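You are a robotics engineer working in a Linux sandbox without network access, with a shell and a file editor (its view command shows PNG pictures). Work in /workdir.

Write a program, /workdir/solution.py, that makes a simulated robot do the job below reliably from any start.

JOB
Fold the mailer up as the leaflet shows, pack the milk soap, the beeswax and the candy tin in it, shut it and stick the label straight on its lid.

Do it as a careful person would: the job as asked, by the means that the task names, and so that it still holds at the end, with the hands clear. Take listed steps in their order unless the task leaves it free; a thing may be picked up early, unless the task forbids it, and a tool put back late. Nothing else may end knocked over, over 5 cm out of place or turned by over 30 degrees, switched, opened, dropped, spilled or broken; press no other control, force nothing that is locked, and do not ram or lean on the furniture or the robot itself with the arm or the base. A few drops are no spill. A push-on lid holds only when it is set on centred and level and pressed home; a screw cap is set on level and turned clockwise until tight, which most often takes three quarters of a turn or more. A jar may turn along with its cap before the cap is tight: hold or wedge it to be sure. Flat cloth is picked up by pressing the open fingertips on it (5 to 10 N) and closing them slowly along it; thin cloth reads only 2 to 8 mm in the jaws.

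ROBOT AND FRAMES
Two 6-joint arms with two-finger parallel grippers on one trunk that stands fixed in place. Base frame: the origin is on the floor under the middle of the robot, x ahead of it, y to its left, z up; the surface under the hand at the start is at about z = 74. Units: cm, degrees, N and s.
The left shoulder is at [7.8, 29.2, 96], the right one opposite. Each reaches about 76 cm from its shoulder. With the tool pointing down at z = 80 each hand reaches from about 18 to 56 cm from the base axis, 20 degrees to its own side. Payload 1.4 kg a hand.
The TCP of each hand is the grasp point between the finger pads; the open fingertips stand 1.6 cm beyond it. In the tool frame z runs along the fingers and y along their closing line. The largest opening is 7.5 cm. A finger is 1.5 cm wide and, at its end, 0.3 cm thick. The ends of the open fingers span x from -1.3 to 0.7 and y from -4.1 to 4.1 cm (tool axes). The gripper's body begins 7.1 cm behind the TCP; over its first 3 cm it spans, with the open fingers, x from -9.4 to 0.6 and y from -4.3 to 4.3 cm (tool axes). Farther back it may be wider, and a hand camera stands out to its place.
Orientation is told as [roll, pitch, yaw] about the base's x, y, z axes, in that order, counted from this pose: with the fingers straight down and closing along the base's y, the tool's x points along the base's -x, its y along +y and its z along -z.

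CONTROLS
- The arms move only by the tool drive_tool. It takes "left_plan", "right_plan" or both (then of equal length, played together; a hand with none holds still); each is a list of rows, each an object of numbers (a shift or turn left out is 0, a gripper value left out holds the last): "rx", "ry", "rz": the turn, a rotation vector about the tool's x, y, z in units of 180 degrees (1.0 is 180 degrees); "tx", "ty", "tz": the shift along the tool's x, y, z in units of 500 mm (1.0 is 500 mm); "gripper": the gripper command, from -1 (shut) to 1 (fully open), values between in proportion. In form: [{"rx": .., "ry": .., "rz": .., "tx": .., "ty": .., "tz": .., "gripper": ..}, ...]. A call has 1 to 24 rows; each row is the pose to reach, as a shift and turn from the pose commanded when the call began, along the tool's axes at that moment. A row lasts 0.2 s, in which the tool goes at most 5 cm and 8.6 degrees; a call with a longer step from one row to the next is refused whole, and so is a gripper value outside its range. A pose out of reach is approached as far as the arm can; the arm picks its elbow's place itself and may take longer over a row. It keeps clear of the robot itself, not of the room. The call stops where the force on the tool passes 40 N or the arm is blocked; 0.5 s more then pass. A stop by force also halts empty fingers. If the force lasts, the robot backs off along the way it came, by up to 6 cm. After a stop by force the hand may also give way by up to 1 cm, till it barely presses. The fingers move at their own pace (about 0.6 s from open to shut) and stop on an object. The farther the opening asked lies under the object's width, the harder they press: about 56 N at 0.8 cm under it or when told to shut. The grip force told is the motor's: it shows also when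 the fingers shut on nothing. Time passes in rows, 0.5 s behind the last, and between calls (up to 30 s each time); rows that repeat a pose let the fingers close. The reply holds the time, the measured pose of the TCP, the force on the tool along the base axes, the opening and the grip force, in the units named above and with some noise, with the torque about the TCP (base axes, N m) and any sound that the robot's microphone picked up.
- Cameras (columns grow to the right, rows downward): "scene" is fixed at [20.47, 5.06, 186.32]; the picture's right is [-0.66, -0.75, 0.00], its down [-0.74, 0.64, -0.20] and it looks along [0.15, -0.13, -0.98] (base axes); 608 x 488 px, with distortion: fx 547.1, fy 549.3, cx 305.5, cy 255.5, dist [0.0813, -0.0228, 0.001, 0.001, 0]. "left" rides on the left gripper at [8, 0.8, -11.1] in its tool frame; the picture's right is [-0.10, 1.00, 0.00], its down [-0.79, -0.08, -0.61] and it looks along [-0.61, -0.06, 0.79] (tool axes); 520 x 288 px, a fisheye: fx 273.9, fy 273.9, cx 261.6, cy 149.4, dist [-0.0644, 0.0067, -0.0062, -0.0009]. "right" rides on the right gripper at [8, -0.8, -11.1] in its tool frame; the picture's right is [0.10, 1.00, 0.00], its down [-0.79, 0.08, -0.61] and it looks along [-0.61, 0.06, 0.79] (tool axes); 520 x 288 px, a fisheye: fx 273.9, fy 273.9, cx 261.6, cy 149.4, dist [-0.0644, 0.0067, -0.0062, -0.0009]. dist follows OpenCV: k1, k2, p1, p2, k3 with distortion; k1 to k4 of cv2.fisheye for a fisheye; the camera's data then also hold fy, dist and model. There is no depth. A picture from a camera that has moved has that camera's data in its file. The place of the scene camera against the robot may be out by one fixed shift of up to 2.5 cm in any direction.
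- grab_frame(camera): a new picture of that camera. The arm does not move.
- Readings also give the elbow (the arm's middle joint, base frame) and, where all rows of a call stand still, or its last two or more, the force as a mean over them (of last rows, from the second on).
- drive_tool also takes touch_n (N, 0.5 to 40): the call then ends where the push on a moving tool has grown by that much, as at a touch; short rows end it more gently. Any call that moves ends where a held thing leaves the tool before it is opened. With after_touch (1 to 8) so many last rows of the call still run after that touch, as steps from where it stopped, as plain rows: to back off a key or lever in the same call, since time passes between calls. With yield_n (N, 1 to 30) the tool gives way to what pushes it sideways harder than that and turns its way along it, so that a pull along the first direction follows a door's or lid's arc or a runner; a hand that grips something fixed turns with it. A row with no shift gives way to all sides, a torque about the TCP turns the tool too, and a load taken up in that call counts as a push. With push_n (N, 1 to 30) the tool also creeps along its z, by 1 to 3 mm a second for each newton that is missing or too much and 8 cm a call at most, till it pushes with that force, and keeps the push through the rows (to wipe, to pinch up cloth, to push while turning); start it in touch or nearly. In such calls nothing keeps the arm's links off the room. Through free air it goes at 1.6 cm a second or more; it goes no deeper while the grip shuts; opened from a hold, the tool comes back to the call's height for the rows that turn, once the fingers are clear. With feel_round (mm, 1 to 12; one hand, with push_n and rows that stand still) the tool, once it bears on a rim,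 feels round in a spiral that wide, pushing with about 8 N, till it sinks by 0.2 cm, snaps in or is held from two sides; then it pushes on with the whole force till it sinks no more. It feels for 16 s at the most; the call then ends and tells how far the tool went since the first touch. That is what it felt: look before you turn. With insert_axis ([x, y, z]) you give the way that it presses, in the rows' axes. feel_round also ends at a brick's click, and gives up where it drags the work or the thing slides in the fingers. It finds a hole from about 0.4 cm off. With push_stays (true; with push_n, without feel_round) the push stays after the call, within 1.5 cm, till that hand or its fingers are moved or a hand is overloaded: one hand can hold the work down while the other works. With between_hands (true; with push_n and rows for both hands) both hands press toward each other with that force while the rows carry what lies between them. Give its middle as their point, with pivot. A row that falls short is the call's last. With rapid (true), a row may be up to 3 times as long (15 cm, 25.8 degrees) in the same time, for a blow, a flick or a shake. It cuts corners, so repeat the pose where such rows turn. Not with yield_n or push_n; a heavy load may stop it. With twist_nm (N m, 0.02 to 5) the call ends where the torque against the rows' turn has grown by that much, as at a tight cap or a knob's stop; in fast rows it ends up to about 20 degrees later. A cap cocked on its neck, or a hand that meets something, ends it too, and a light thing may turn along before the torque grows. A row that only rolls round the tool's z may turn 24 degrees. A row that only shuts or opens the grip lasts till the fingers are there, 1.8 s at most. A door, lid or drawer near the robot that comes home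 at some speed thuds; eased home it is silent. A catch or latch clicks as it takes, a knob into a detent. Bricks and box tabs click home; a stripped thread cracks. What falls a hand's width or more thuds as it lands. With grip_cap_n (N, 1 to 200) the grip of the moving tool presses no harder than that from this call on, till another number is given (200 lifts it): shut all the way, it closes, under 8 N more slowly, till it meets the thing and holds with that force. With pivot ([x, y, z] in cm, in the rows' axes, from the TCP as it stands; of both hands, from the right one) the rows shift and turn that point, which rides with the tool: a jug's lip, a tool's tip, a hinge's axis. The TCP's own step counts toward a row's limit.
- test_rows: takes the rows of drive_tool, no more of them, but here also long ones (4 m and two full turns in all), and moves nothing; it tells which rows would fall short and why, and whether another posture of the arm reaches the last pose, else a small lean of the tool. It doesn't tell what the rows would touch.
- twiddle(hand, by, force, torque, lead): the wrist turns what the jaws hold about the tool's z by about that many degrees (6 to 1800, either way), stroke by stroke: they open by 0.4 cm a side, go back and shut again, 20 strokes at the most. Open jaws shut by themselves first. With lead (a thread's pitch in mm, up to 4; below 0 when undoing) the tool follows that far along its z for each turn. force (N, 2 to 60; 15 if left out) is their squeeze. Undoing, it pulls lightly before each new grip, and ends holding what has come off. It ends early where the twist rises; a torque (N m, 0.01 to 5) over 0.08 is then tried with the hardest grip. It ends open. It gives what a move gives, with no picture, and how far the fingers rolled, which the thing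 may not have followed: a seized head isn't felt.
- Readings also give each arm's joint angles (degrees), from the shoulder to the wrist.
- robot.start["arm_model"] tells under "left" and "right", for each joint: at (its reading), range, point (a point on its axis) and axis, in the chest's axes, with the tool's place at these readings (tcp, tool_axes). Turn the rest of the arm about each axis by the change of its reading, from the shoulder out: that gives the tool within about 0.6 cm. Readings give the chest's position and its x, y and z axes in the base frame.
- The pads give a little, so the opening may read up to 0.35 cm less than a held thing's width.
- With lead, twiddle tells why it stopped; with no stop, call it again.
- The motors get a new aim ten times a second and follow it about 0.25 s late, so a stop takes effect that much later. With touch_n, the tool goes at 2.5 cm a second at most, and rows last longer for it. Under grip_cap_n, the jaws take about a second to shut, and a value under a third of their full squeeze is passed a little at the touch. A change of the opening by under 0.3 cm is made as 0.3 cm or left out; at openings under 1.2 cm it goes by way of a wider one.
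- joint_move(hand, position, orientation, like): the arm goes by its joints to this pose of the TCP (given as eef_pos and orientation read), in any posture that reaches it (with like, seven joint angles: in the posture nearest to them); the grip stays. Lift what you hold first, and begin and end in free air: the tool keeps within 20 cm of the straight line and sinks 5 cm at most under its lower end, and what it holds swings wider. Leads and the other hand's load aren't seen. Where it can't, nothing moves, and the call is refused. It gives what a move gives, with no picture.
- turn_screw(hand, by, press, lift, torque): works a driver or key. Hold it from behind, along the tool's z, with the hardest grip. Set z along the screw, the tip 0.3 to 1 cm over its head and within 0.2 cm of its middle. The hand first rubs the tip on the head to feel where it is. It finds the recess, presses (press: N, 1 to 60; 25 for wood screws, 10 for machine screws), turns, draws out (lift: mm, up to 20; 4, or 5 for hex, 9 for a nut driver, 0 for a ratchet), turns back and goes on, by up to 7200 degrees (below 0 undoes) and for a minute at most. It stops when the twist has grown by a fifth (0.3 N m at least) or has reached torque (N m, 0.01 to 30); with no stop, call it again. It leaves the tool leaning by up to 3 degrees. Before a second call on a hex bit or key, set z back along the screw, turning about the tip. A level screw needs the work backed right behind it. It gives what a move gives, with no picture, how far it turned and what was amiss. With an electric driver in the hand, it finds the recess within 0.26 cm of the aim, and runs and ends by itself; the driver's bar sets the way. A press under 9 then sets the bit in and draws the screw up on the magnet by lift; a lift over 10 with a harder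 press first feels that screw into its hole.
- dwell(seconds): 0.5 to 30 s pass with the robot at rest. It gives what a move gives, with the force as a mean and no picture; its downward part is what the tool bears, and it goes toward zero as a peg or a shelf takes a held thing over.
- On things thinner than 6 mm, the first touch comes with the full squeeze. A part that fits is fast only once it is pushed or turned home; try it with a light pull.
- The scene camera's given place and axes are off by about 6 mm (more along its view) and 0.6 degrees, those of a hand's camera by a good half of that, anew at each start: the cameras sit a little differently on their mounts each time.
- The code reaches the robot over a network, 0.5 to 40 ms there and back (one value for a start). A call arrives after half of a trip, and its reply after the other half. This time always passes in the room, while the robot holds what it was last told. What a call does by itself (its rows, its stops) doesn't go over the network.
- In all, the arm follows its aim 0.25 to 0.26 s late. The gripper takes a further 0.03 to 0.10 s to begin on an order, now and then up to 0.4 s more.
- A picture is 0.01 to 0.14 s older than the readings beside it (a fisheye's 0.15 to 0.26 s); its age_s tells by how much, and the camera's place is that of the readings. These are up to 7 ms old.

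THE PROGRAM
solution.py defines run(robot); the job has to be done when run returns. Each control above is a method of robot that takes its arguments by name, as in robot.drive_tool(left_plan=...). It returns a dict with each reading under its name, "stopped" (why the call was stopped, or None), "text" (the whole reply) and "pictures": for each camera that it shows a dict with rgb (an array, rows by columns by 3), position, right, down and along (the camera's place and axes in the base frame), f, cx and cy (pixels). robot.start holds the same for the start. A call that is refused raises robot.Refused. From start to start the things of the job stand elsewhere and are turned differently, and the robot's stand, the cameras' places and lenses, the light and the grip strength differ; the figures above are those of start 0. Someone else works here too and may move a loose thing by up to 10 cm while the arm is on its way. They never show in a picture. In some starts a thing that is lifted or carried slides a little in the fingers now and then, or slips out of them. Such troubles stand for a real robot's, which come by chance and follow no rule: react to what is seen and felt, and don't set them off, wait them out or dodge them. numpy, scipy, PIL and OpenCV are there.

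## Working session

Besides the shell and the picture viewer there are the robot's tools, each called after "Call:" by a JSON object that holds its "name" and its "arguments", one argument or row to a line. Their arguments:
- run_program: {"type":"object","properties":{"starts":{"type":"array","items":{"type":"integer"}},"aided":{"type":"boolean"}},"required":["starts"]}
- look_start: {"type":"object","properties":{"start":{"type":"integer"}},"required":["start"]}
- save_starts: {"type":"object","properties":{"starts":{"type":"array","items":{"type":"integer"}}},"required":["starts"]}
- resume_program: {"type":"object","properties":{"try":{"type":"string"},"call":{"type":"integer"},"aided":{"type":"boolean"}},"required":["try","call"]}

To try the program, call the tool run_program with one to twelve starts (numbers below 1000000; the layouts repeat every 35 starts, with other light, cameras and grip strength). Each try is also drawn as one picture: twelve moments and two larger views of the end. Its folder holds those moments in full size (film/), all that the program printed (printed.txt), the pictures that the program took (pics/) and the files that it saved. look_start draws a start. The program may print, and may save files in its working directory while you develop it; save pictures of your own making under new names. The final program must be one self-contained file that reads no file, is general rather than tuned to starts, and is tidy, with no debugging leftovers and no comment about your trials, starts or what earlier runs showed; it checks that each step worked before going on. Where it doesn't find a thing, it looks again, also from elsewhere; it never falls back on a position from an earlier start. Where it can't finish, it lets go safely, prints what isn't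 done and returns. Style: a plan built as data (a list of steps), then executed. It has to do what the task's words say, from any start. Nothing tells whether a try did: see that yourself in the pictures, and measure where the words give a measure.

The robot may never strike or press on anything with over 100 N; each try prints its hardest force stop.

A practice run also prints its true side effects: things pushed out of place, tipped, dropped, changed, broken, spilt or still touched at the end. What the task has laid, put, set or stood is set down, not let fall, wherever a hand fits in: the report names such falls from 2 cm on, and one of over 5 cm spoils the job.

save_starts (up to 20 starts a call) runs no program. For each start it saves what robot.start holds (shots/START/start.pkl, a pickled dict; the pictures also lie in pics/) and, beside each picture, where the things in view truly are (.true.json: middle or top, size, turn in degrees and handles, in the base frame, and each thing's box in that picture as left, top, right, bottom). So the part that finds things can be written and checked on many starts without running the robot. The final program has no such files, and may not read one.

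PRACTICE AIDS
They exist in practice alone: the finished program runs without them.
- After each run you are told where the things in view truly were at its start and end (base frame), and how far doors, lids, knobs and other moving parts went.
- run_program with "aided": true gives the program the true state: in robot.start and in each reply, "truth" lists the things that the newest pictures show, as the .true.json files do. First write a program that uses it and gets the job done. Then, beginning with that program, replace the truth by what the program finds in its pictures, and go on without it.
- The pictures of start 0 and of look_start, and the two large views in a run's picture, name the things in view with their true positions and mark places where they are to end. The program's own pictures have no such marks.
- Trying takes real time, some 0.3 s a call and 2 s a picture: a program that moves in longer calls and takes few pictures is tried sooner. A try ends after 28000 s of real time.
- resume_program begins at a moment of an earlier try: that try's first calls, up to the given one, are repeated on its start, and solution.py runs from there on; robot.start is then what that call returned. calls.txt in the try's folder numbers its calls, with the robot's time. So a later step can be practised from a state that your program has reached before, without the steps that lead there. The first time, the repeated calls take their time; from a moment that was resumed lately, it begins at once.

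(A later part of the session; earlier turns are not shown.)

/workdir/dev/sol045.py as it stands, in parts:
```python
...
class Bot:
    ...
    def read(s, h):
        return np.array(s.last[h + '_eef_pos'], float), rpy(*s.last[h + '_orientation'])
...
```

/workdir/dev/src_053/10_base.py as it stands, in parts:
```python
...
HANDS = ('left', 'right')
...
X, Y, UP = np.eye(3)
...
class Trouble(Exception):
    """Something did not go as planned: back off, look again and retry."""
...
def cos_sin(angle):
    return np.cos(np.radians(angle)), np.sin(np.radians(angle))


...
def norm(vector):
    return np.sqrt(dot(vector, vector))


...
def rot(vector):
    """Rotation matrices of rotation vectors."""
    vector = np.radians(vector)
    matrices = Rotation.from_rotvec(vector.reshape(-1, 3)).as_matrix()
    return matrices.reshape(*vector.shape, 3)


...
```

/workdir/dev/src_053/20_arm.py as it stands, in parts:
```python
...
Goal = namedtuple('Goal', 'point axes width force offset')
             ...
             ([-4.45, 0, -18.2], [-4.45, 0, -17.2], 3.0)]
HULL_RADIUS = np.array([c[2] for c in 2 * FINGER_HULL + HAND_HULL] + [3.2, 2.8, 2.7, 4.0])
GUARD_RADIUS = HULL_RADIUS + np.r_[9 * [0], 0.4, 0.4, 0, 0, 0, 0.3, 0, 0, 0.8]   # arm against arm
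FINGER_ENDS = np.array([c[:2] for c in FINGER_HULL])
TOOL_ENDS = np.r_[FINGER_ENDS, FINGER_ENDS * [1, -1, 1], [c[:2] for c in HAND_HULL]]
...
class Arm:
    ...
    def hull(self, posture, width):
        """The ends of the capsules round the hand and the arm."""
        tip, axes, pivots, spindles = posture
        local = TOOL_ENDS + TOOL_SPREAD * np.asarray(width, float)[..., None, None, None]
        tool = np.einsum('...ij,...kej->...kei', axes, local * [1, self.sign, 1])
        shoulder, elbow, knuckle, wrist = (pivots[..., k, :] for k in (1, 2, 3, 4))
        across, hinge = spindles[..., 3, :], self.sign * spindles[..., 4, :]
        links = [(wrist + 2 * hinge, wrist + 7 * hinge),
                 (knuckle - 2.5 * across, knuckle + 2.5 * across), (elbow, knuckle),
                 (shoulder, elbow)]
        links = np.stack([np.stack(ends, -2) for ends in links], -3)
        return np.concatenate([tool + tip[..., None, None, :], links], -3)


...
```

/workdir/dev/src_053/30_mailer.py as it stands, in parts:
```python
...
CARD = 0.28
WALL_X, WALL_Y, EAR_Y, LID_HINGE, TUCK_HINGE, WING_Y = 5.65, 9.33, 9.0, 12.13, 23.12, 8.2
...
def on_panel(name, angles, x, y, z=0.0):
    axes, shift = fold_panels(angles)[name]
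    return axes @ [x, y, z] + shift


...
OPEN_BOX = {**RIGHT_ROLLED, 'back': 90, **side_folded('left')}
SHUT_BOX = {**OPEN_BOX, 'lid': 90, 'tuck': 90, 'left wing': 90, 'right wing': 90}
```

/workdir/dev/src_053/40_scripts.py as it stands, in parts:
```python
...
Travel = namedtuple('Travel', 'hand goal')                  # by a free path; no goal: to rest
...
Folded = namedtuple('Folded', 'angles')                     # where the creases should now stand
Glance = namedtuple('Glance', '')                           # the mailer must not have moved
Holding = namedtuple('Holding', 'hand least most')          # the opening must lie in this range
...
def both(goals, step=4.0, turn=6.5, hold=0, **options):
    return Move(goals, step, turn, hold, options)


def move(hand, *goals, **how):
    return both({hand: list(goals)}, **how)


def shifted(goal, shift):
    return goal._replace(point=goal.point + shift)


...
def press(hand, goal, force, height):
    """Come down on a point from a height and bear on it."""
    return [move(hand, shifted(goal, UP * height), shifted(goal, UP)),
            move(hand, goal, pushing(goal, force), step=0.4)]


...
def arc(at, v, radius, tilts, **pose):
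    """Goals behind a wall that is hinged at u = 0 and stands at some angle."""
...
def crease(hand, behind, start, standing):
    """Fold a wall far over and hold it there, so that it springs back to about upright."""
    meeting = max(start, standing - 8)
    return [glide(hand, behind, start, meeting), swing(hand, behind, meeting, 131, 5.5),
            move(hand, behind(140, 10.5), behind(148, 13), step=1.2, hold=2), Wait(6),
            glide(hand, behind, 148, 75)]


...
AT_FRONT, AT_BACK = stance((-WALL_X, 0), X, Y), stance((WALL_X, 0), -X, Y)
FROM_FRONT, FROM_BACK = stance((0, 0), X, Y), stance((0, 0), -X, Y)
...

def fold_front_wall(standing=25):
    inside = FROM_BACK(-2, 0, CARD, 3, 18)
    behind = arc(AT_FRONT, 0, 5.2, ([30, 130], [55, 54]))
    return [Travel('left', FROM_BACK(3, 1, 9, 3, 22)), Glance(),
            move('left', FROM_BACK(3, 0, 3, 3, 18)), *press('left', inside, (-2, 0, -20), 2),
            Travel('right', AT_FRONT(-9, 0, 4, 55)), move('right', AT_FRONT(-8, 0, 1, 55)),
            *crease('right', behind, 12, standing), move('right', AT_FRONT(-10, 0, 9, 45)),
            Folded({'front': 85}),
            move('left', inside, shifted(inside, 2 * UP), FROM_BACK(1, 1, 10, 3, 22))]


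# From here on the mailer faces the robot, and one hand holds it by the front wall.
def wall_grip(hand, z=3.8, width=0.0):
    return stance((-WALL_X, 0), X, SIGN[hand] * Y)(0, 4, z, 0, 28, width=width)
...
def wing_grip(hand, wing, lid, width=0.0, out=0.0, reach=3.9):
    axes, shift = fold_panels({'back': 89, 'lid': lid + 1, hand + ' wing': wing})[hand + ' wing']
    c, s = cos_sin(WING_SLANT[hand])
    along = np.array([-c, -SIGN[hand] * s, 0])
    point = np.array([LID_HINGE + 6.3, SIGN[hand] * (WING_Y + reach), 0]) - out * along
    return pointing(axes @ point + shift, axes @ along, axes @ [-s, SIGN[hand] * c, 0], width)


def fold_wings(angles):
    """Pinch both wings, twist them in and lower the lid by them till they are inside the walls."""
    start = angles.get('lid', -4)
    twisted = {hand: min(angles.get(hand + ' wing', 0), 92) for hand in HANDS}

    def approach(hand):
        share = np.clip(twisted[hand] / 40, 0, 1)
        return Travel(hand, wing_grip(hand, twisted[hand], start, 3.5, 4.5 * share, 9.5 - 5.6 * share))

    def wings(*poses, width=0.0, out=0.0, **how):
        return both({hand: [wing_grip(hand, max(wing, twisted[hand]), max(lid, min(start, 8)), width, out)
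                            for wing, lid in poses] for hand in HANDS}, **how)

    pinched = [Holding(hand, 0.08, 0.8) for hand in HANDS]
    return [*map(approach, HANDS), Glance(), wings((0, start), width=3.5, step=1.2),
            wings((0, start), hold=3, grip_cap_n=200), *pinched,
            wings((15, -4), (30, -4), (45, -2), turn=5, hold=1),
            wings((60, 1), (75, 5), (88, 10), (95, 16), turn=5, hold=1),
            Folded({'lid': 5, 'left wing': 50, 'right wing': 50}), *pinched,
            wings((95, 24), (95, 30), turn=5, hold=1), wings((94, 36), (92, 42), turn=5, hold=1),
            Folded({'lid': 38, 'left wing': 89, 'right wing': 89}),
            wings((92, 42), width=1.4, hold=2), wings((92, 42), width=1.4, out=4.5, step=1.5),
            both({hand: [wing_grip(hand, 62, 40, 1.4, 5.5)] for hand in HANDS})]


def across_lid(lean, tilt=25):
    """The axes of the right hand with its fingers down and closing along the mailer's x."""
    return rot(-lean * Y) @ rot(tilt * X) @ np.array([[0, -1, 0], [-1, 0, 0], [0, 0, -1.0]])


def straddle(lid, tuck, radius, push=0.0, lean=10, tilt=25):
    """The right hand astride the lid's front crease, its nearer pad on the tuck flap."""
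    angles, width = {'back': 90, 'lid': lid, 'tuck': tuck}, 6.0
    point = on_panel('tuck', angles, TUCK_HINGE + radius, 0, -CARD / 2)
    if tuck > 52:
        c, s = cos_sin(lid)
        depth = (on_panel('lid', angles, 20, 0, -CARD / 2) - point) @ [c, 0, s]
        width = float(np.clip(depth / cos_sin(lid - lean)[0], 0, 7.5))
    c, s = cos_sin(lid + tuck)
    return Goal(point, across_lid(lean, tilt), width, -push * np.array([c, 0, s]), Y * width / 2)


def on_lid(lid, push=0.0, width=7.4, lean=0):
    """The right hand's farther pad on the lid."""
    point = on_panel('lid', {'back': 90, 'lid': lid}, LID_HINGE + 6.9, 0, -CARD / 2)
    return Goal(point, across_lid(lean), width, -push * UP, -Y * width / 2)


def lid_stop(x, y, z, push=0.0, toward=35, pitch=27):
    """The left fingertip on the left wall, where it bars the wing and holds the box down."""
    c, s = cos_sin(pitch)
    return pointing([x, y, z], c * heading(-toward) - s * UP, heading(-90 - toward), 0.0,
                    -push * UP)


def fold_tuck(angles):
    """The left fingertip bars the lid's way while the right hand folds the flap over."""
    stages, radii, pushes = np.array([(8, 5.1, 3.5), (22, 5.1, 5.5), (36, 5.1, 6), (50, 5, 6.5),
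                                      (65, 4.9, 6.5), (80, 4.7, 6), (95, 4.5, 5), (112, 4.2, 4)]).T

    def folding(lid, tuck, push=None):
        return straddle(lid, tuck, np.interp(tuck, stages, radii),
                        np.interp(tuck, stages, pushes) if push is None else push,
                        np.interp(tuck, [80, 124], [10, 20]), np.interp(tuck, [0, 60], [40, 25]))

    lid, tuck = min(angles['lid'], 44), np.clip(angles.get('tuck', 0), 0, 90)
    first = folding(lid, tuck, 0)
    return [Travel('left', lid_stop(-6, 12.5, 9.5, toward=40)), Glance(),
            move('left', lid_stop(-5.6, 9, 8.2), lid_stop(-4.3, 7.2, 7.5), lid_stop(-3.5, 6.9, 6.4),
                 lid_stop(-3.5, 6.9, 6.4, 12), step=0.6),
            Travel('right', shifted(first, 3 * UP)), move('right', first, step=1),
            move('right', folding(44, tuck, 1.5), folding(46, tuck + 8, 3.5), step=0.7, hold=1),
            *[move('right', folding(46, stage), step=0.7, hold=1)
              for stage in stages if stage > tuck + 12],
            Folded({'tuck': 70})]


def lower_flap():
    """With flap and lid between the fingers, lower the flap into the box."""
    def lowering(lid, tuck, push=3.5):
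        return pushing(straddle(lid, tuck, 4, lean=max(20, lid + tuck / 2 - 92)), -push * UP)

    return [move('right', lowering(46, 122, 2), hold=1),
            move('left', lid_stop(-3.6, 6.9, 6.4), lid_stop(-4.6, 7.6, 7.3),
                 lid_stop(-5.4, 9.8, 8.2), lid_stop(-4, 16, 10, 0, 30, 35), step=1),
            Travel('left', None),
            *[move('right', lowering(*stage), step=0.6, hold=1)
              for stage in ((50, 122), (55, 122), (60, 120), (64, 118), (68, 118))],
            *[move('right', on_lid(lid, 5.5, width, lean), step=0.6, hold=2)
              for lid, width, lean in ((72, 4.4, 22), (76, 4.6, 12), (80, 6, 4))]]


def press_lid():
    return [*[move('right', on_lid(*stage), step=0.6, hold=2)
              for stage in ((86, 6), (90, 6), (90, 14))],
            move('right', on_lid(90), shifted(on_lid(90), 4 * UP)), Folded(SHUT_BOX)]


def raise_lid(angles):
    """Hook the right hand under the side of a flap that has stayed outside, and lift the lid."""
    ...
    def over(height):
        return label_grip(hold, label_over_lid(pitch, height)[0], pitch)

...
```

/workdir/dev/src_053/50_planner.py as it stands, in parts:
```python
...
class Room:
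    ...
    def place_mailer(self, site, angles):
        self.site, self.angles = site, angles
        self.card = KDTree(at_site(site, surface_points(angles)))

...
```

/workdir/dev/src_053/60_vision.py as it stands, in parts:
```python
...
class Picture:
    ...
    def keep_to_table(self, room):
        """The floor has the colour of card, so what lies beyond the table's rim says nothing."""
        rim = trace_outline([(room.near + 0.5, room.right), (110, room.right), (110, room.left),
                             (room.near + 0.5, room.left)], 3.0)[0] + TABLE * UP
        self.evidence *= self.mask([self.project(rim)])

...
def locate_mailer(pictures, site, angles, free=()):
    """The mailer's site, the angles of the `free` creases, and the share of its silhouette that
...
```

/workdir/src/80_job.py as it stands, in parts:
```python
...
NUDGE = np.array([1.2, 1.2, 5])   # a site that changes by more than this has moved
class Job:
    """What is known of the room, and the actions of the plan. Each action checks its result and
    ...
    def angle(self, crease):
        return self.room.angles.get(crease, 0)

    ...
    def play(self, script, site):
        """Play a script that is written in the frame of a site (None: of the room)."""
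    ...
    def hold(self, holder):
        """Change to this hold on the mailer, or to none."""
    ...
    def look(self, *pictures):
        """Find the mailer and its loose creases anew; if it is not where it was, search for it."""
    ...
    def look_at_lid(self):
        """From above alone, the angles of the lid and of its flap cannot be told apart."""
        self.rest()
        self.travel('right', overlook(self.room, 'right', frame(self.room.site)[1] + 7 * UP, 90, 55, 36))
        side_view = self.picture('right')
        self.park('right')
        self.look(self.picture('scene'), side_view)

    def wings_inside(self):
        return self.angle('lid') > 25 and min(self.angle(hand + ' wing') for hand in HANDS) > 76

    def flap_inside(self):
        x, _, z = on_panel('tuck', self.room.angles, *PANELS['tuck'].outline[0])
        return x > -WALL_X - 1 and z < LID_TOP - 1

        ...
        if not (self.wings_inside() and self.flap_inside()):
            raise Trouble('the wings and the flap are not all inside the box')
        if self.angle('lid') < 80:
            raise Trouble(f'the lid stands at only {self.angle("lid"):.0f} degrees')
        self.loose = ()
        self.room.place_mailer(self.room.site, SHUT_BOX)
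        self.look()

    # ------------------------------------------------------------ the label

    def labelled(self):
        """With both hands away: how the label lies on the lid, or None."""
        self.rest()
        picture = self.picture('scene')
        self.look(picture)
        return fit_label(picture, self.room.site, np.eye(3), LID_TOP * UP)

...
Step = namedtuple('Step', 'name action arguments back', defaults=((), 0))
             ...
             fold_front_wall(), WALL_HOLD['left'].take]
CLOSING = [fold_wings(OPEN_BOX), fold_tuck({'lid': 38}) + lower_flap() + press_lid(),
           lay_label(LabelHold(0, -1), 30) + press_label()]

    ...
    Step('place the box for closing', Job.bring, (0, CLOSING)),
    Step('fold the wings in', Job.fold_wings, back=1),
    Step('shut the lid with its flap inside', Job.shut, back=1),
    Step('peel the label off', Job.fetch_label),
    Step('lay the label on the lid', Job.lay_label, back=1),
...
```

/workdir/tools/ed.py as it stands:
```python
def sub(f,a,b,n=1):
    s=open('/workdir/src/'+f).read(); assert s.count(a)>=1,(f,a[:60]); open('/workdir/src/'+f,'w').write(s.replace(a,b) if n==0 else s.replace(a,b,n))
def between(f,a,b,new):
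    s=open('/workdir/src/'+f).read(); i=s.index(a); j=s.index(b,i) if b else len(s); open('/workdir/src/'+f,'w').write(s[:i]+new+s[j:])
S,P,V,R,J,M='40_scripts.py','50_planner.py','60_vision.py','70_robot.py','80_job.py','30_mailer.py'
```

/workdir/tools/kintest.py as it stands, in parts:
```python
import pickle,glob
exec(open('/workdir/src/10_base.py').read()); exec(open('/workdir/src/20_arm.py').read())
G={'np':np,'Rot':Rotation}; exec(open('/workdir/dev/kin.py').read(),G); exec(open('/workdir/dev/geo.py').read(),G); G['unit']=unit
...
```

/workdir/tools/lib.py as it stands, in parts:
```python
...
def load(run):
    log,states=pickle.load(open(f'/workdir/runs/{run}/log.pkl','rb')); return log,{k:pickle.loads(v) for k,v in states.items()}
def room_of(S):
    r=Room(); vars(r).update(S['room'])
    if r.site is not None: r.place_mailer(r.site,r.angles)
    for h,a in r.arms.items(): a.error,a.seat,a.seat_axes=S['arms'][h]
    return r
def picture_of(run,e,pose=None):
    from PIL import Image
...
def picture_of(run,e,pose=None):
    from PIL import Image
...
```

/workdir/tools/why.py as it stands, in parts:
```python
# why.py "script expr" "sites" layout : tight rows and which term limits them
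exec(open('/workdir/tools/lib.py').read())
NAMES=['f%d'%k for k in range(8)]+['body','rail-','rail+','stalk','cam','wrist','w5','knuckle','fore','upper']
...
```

```bash
cd /workdir && cat > /tmp/gl.py <<'EOF'
exec(open('/workdir/tools/lib.py').read())
for n in range(12):
    run='053_start%d'%n; log,st=load(run); o=[]
    for e in log:
        if e['kind']=='glance':
            r=room_of(e['state']); P=picture_of(run,e); P.keep_to_table(r); site,_,doubt=locate_mailer([P],r.site,r.angles); v=norm((site-r.site)/NUDGE)
            step=max((k for k in st if k[1]<=e['pic'][0]),key=lambda k:k[1])[0]
            if v>.5 or doubt>.12: o.append('s%d#%d %.1f %s d%.2f'%(step,e['pic'][0],v,(site-r.site).round(1),doubt))
    print(n,*o,sep=' | ',flush=True)
EOF
cp -r src /tmp/src_old; sed "s#/workdir/src/#/tmp/src_old/#" tools/lib.py > /tmp/lib_old.py; sed -i 's#/workdir/tools/lib.py#/tmp/lib_old.py#' /tmp/gl.py; (python3 /tmp/gl.py > /tmp/gl.txt 2>&1 &)
cat > /tmp/e.py <<'EOF'
exec(open('/workdir/tools/ed.py').read())
A='20_arm.py'
sub(A,'''HAND_HULL] + [3.2, 2.8, 2.7, 4.0])
GUARD_RADIUS = HULL_RADIUS + np.r_[9 * [0], 0.4, 0.4, 0, 0, 0, 0.3, 0, 0, 0.8]   # arm against arm
''','''HAND_HULL] + [3.2, 2.8, 2.7, 4.6, 4.0])
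GUARD_RADIUS = HULL_RADIUS + np.r_[9 * [0], 0.4, 0.4, 0, 0, 0, 0.3, 0, 0, 0.8, 0.8]   # arm to arm
''')
sub(A,'''        links = [(wrist + 2 * hinge, wrist + 7 * hinge),
                 (knuckle - 2.5 * across, knuckle + 2.5 * across), (elbow, knuckle),
                 (shoulder, elbow)]
''','''        fork = elbow + 0.5 * (knuckle - elbow) + 0.12 * np.cross(across, knuckle - elbow)
        links = [(wrist + 2 * hinge, wrist + 7 * hinge),
                 (knuckle - 2.5 * across, knuckle + 2.5 * across), (elbow, knuckle), (elbow, fork),
                 (shoulder, elbow)]
''')
between(S,'def fold_front_wall','# From here on','''def fold_front_wall(standing=25):
    """The finger pushes beside the thumb notch, and in line with the one that holds the base."""
    inside = FROM_BACK(-2, 1.5, CARD, 3, 18)
    behind = arc(AT_FRONT, 2, 5.1, ([30, 130], [55, 54]))
    return [Travel('left', FROM_BACK(3, 2, 9, 3, 22)), Glance(),
            move('left', FROM_BACK(3, 1.5, 3, 3, 18)), *press('left', inside, (-2, 0, -20), 2),
            Travel('right', AT_FRONT(-9, 2, 4, 55)), move('right', AT_FRONT(-8, 2, 1, 55)),
            *crease('right', behind, 12, standing), move('right', AT_FRONT(-10, 2, 9, 45)),
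            Folded({'front': 85}),
            move('left', inside, shifted(inside, 2 * UP), FROM_BACK(1, 2, 10, 3, 22))]


''')
between(S,'def fold_wings','def on_lid','''def across_lid(lean, tilt=25):
    """The axes of the right hand with its fingers down and closing along the mailer's x."""
    return rot(-lean * Y) @ rot(tilt * X) @ np.array([[0, -1, 0], [-1, 0, 0], [0, 0, -1.0]])


def straddle(lid, tuck, radius, push=0.0, lean=10, tilt=25, widest=6.0):
    """The right hand astride the lid's front crease, its nearer pad on the tuck flap."""
    angles, width = {'back': 90, 'lid': lid, 'tuck': tuck}, widest
    point = on_panel('tuck', angles, TUCK_HINGE + radius, 0, -CARD / 2)
    if tuck > 52:
        c, s = cos_sin(lid)
        depth = (on_panel('lid', angles, 20, 0, -CARD / 2) - point) @ [c, 0, s]
        width = float(np.clip(depth / cos_sin(lid - lean)[0], 0, 7.5))
    c, s = cos_sin(lid + tuck)
    return Goal(point, across_lid(lean, tilt), width, -push * np.array([c, 0, s]), Y * width / 2)


def over_flap(lid, tuck, height, y=-2):
    """The right hand just above the tuck flap, where it keeps the lid from springing back."""
    goal = straddle(lid, tuck, 4.5, tilt=45, widest=min(2 + tuck / 10, 6))
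    return shifted(goal, [0, y, height])


''')
between(S,'def fold_tuck','def lower_flap','''STOP_APPROACH = lid_stop(-6, 12.5, 9.5, toward=40)


def fold_wings(lid, tuck, twisted):
    """Pinch both wings, twist them in and lower the lid by them till they are inside the walls.
    The lid would spring back, so the right hand goes above it before the left one lets go."""
    def approach(hand):
        share = np.clip(twisted[hand] / 40, 0, 1)
        return Travel(hand, wing_grip(hand, twisted[hand], lid, 3.5, 4.5 * share, 9.5 - 5.6 * share))

    def wings(*poses, width=0.0, **how):
        return both({hand: [wing_grip(hand, max(wing, twisted[hand]), max(low, min(lid, 8)), width)
                            for wing, low in poses] for hand in HANDS}, **how)

    def let_go(hand):
        return [move(hand, wing_grip(hand, 92, 42, 1.4), hold=2),
                move(hand, wing_grip(hand, 92, 42, 1.4, 4.5), step=1.5)]

    pinched = [Holding(hand, 0.08, 0.8) for hand in HANDS]
    return [*map(approach, HANDS), Glance(), wings((0, lid), width=3.5, step=1.2),
            wings((0, lid), hold=3, grip_cap_n=200), *pinched,
            wings((15, -4), (30, -4), (45, -2), turn=5, hold=1),
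            wings((60, 1), (75, 5), (88, 10), (95, 16), turn=5, hold=1),
            Folded({'lid': 5, 'left wing': 52, 'right wing': 52}), *pinched,
            wings((95, 24), (95, 30), turn=5, hold=1), wings((94, 36), (92, 42), turn=5, hold=1),
            Folded({'lid': 38, 'left wing': 89, 'right wing': 89}), *let_go('right'),
            move('right', shifted(wing_grip('right', 92, 42, 1.4, 4.5), -8 * Y),
                 over_flap(42, tuck, 3, -12), over_flap(42, tuck, 3)),
            move('right', over_flap(42, tuck, 0.75), step=1),
            *let_go('left'), move('left', STOP_APPROACH)]


def reach_flap(lid, tuck):
    """Bring the hands to where folding the wings leaves them."""
    return [Travel('right', over_flap(lid, tuck, 3)), Glance(), Travel('left', STOP_APPROACH),
            move('right', over_flap(lid, tuck, 0.75), over_flap(42, tuck, 0.75), step=1)]


def fold_tuck(tuck):
    """The left fingertip bars the lid's way while the right hand folds the flap over."""
    stages, radii, pushes = np.array([(8, 5.1, 3.5), (22, 5.1, 5.5), (36, 5.1, 6), (50, 5, 6.5),
                                      (65, 4.9, 6.5), (80, 4.7, 6), (95, 4.5, 5), (112, 4.2, 4)]).T

    def folding(lid, tuck, push=None):
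        return straddle(lid, tuck, np.interp(tuck, stages, radii),
                        np.interp(tuck, stages, pushes) if push is None else push,
                        np.interp(tuck, [80, 124], [10, 20]), np.interp(tuck, [0, 60], [40, 25]))

    return [move('left', lid_stop(-5.6, 9, 8.2), lid_stop(-4.3, 7.2, 7.5), lid_stop(-3.5, 6.9, 6.4),
                 lid_stop(-3.5, 6.9, 6.4, 12), step=0.6),
            move('right', folding(42, tuck, 1), folding(46, tuck + 8, 3.5), step=0.7, hold=1),
            *[move('right', folding(46, stage), step=0.7, hold=1)
              for stage in stages if stage > tuck + 12],
            Folded({'tuck': 70})]


''')
between(J,'    def fold_wings','    # ------------------------------------------------------------ the label','''    def closing_script(self):
        """The script that shuts the lid from the state that it is in."""
        lid, tuck = self.room.angles.get('lid', -4), np.clip(self.angle('tuck'), 0, 90)
        if not self.wings_inside():
            twisted = {hand: min(self.angle(hand + ' wing'), 56 if lid < 25 else 92) for hand in HANDS}
            return fold_wings(lid, tuck, twisted) + fold_tuck(tuck) + lower_flap() + press_lid()
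        if not self.flap_inside():
            return reach_flap(min(lid, 44), tuck) + fold_tuck(tuck) + lower_flap() + press_lid()
        return [Travel('right', shifted(on_lid(60), 2 * UP)), Glance(), *press_lid()]

    def shut(self):
        self.hold(None)
        self.closing, self.loose = True, ('lid', 'tuck', 'left wing', 'right wing')
        if self.angle('lid') > 47 and not (self.wings_inside() and self.flap_inside()):
            self.play(raise_lid(self.room.angles), self.room.site)
            self.look_at_lid()
        self.play(self.closing_script(), self.room.site)
        self.look_at_lid()
        if not (self.wings_inside() and self.flap_inside()):
            raise Trouble('the wings and the flap are not all inside the box')
        if self.angle('lid') < 80:
            raise Trouble(f'the lid stands at only {self.angle("lid"):.0f} degrees')
        self.loose = ()
        self.room.place_mailer(self.room.site, SHUT_BOX)
        self.look()

''')
sub(J,'''CLOSING = [fold_wings(OPEN_BOX), fold_tuck({'lid': 38}) + lower_flap() + press_lid(),
''','''CLOSING = [fold_wings(-4, 0, dict.fromkeys(HANDS, 0)) + fold_tuck(0) + lower_flap() + press_lid(),
''')
sub(J,'''    Step('fold the wings in', Job.fold_wings, back=1),
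    Step('shut the lid with its flap inside', Job.shut, back=1),
''','''    Step('shut the lid with its wings and its flap inside', Job.shut, back=1),
''')
EOF
python3 /tmp/e.py; cat tools/ed.py; sed -n '/^def wing_grip/,/^def on_lid/p' src/40_scripts.py | head -12; cat tools/sites.py tools/why.py
```

```text
def sub(f,a,b,n=1):
    s=open('/workdir/src/'+f).read(); assert s.count(a)>=1,(f,a[:60]); open('/workdir/src/'+f,'w').write(s.replace(a,b) if n==0 else s.replace(a,b,n))
def between(f,a,b,new):
    s=open('/workdir/src/'+f).read(); i=s.index(a); j=s.index(b,i) if b else len(s); open('/workdir/src/'+f,'w').write(s[:i]+new+s[j:])
S,P,V,R,J,M='40_scripts.py','50_planner.py','60_vision.py','70_robot.py','80_job.py','30_mailer.py'
def wing_grip(hand, wing, lid, width=0.0, out=0.0, reach=3.9):
    axes, shift = fold_panels({'back': 89, 'lid': lid + 1, hand + ' wing': wing})[hand + ' wing']
    c, s = cos_sin(WING_SLANT[hand])
    along = np.array([-c, -SIGN[hand] * s, 0])
    point = np.array([LID_HINGE + 6.3, SIGN[hand] * (WING_Y + reach), 0]) - out * along
    return pointing(axes @ point + shift, axes @ along, axes @ [-s, SIGN[hand] * c, 0], width)


def across_lid(lean, tilt=25):
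    """The axes of the right hand with its fingers down and closing along the mailer's x."""
    return rot(-lean * Y) @ rot(tilt * X) @ np.array([[0, -1, 0], [-1, 0, 0], [0, 0, -1.0]])

# best site and slack of each bring step on layouts: sites.py "range(35)" [step indices]
exec(open('/workdir/tools/lib.py').read())
class Free:
    def cost(s,sites): return np.zeros(len(sites))
steps=[(i,p) for i,p in enumerate(PLAN) if p.action is Job.bring]
ANG=[FLAT,WALLS_UP,RIGHT_ROLLED,OPEN_BOX,OPEN_BOX]
pick=eval(sys.argv[2]) if len(sys.argv)>2 else range(4)
ROWS={k:[row for s in steps[k][1].arguments[1] for row in moments(s)] for k in pick}
for s in eval(sys.argv[1]):
    r=randerr(troom(s),s); o=''
    for k in pick:
        r.place_mailer(np.array([40.,0,0]),ANG[k]); site,sl=choose_site(r,ROWS[k],steps[k][1].arguments[0],Free())
        o+=' | %s %5.2f'%(site.round().astype(int),sl)
    print('%2d e%2.0f'%(s,r.near),o,flush=True)
# why.py "script expr" "sites" layout : tight rows and which term limits them
exec(open('/workdir/tools/lib.py').read())
NAMES=['f%d'%k for k in range(8)]+['body','rail-','rail+','stalk','cam','wrist','w5','knuckle','fore','upper']
def pair(a,b):
    d=segment_distance(a[:,None],b[None])-GUARD_RADIUS[:,None]-GUARD_RADIUS; i,j=np.unravel_index(d.argmin(),d.shape); return d[i,j]+.3,'%s/%s'%(NAMES[i],NAMES[j])
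def terms(r,row,site):
    T={}; H={}
    for h,g in row.items():
        g=placed_goal(site,g); a=r.arms[h]; q,reach=a.joints(g); sent=q+a.preload(q,g); true,told=H[h]=a.hull(a.posture(q),g.width),a.hull(a.nominal(sent),g.width); k=h[0]
        T[k+' reach']=reach+.5; T[k+' bent']=(min(q[2],sent[2])-FOREARM_KINK-12)/6
        for nm,x in (('sent',sent),('q',q)):
            js=np.minimum(x-JOINT_RANGE[0],JOINT_RANGE[1]-x); T[k+' joint%d'%js.argmin()]=min(T.get(k+' joint%d'%js.argmin(),9),(js.min()-1)/3)
        T[k+' room']=r.clearance(true); o=np.maximum(told[...,0]-16.6,told[...,2]-86).min(-1)-HULL_RADIUS; T[k+' trunk '+NAMES[o.argmin()]]=r.trunk_clearance(told)
    if len(row)==2:
        for i,nm in enumerate(('true','told')):
            d,p=pair(H['left'][i],H['right'][i]); T[nm+' '+p]=d
    return T
def why(r,script,site,limit=1.0):
    rows=moments(script); worst={}
    for k,row in enumerate(rows):
        for n,v in terms(r,row,site).items():
            if v<limit and v<worst.get(n,(9,))[0]: worst[n]=(v,k,{h[0]:g.point.round(1).tolist() for h,g in row.items()})
    for n,(v,k,p) in sorted(worst.items(),key=lambda x:x[1][0]): print('   %5.2f %-22s row %d/%d %s'%(v,n,k,len(rows),p))
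if __name__=='__main__':
    for s in eval(sys.argv[3]):
        r=randerr(troom(s),s)
        for site in eval(sys.argv[2]):
            print(s,site); why(r,eval(sys.argv[1]),np.array(site,float))
```

```bash
cd /workdir; cat /tmp/gl.txt | tail -40; wc -l src/*.py; ls runs | tail -15
```

```text
0 | s24#440 0.0 [ 0.  0. -0.] d0.19 | s24#471 0.0 [ 0.   0.  -0.1] d0.19 | s24#502 0.1 [0.  0.1 0. ] d0.21
1 | s24#492 0.3 [ 0.1 -0.2  0.8] d0.19 | s24#523 0.2 [ 0.  -0.2  0.6] d0.20 | s24#554 0.2 [ 0.  -0.2  0.3] d0.20
2 | s24#445 0.2 [0.  0.3 0.1] d0.19 | s24#466 0.3 [0.2 0.1 1.2] d0.21 | s24#497 0.1 [0.1 0.1 0.3] d0.23
3 | s22#364 0.1 [-0.  -0.1  0.2] d0.12 | s23#385 0.1 [-0.  -0.1  0.3] d0.13 | s24#434 0.1 [ 0.1 -0.  -0.4] d0.22 | s24#457 0.1 [ 0.1 -0.  -0.4] d0.22 | s24#480 0.1 [ 0.1 -0.  -0.4] d0.22
4 | s24#459 0.2 [ 0.1 -0.1  0.9] d0.20 | s24#490 0.2 [ 0.2 -0.1  0.8] d0.21 | s24#521 0.2 [ 0.1 -0.1  0.8] d0.22
5 | s24#527 0.1 [ 0.1 -0.1  0.1] d0.14 | s24#562 0.2 [ 0.1 -0.1 -0.6] d0.13
6 | s24#484 0.2 [ 0.1 -0.1 -0.4] d0.19 | s24#519 0.2 [0.2 0.1 0.5] d0.19 | s24#542 0.1 [ 0.1  0.  -0.3] d0.18
7
8 | s24#463 0.1 [0.1 0.1 0.2] d0.21 | s24#494 0.2 [0.2 0.2 0.1] d0.27 | s24#513 0.2 [ 0.2  0.2 -0.1] d0.26
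9 | s24#448 0.3 [ 0.3 -0.2  0.7] d0.16 | s24#479 0.3 [ 0.2 -0.1  1. ] d0.17 | s24#510 0.3 [ 0.2 -0.1  1.1] d0.17
10 | s24#483 0.2 [ 0.1 -0.1 -0.5] d0.14 | s24#518 0.1 [ 0.  -0.1  0.1] d0.15 | s24#553 0.1 [ 0.  -0.1  0.2] d0.15
11 | s8#175 0.6 [-0.1 -0.5  1.9] d0.02 | s24#490 0.3 [ 0.1 -0.3 -0.4] d0.12
   135 src/10_base.py
   154 src/20_arm.py
   103 src/30_mailer.py
   602 src/40_scripts.py
   436 src/50_planner.py
   371 src/60_vision.py
   145 src/70_robot.py
   558 src/80_job.py
  2504 total
052_start21
052_start22
052_start23
053_start0
053_start1
053_start10
053_start11
053_start2
053_start3
053_start4
053_start5
053_start6
053_start7
053_start8
053_start9
```

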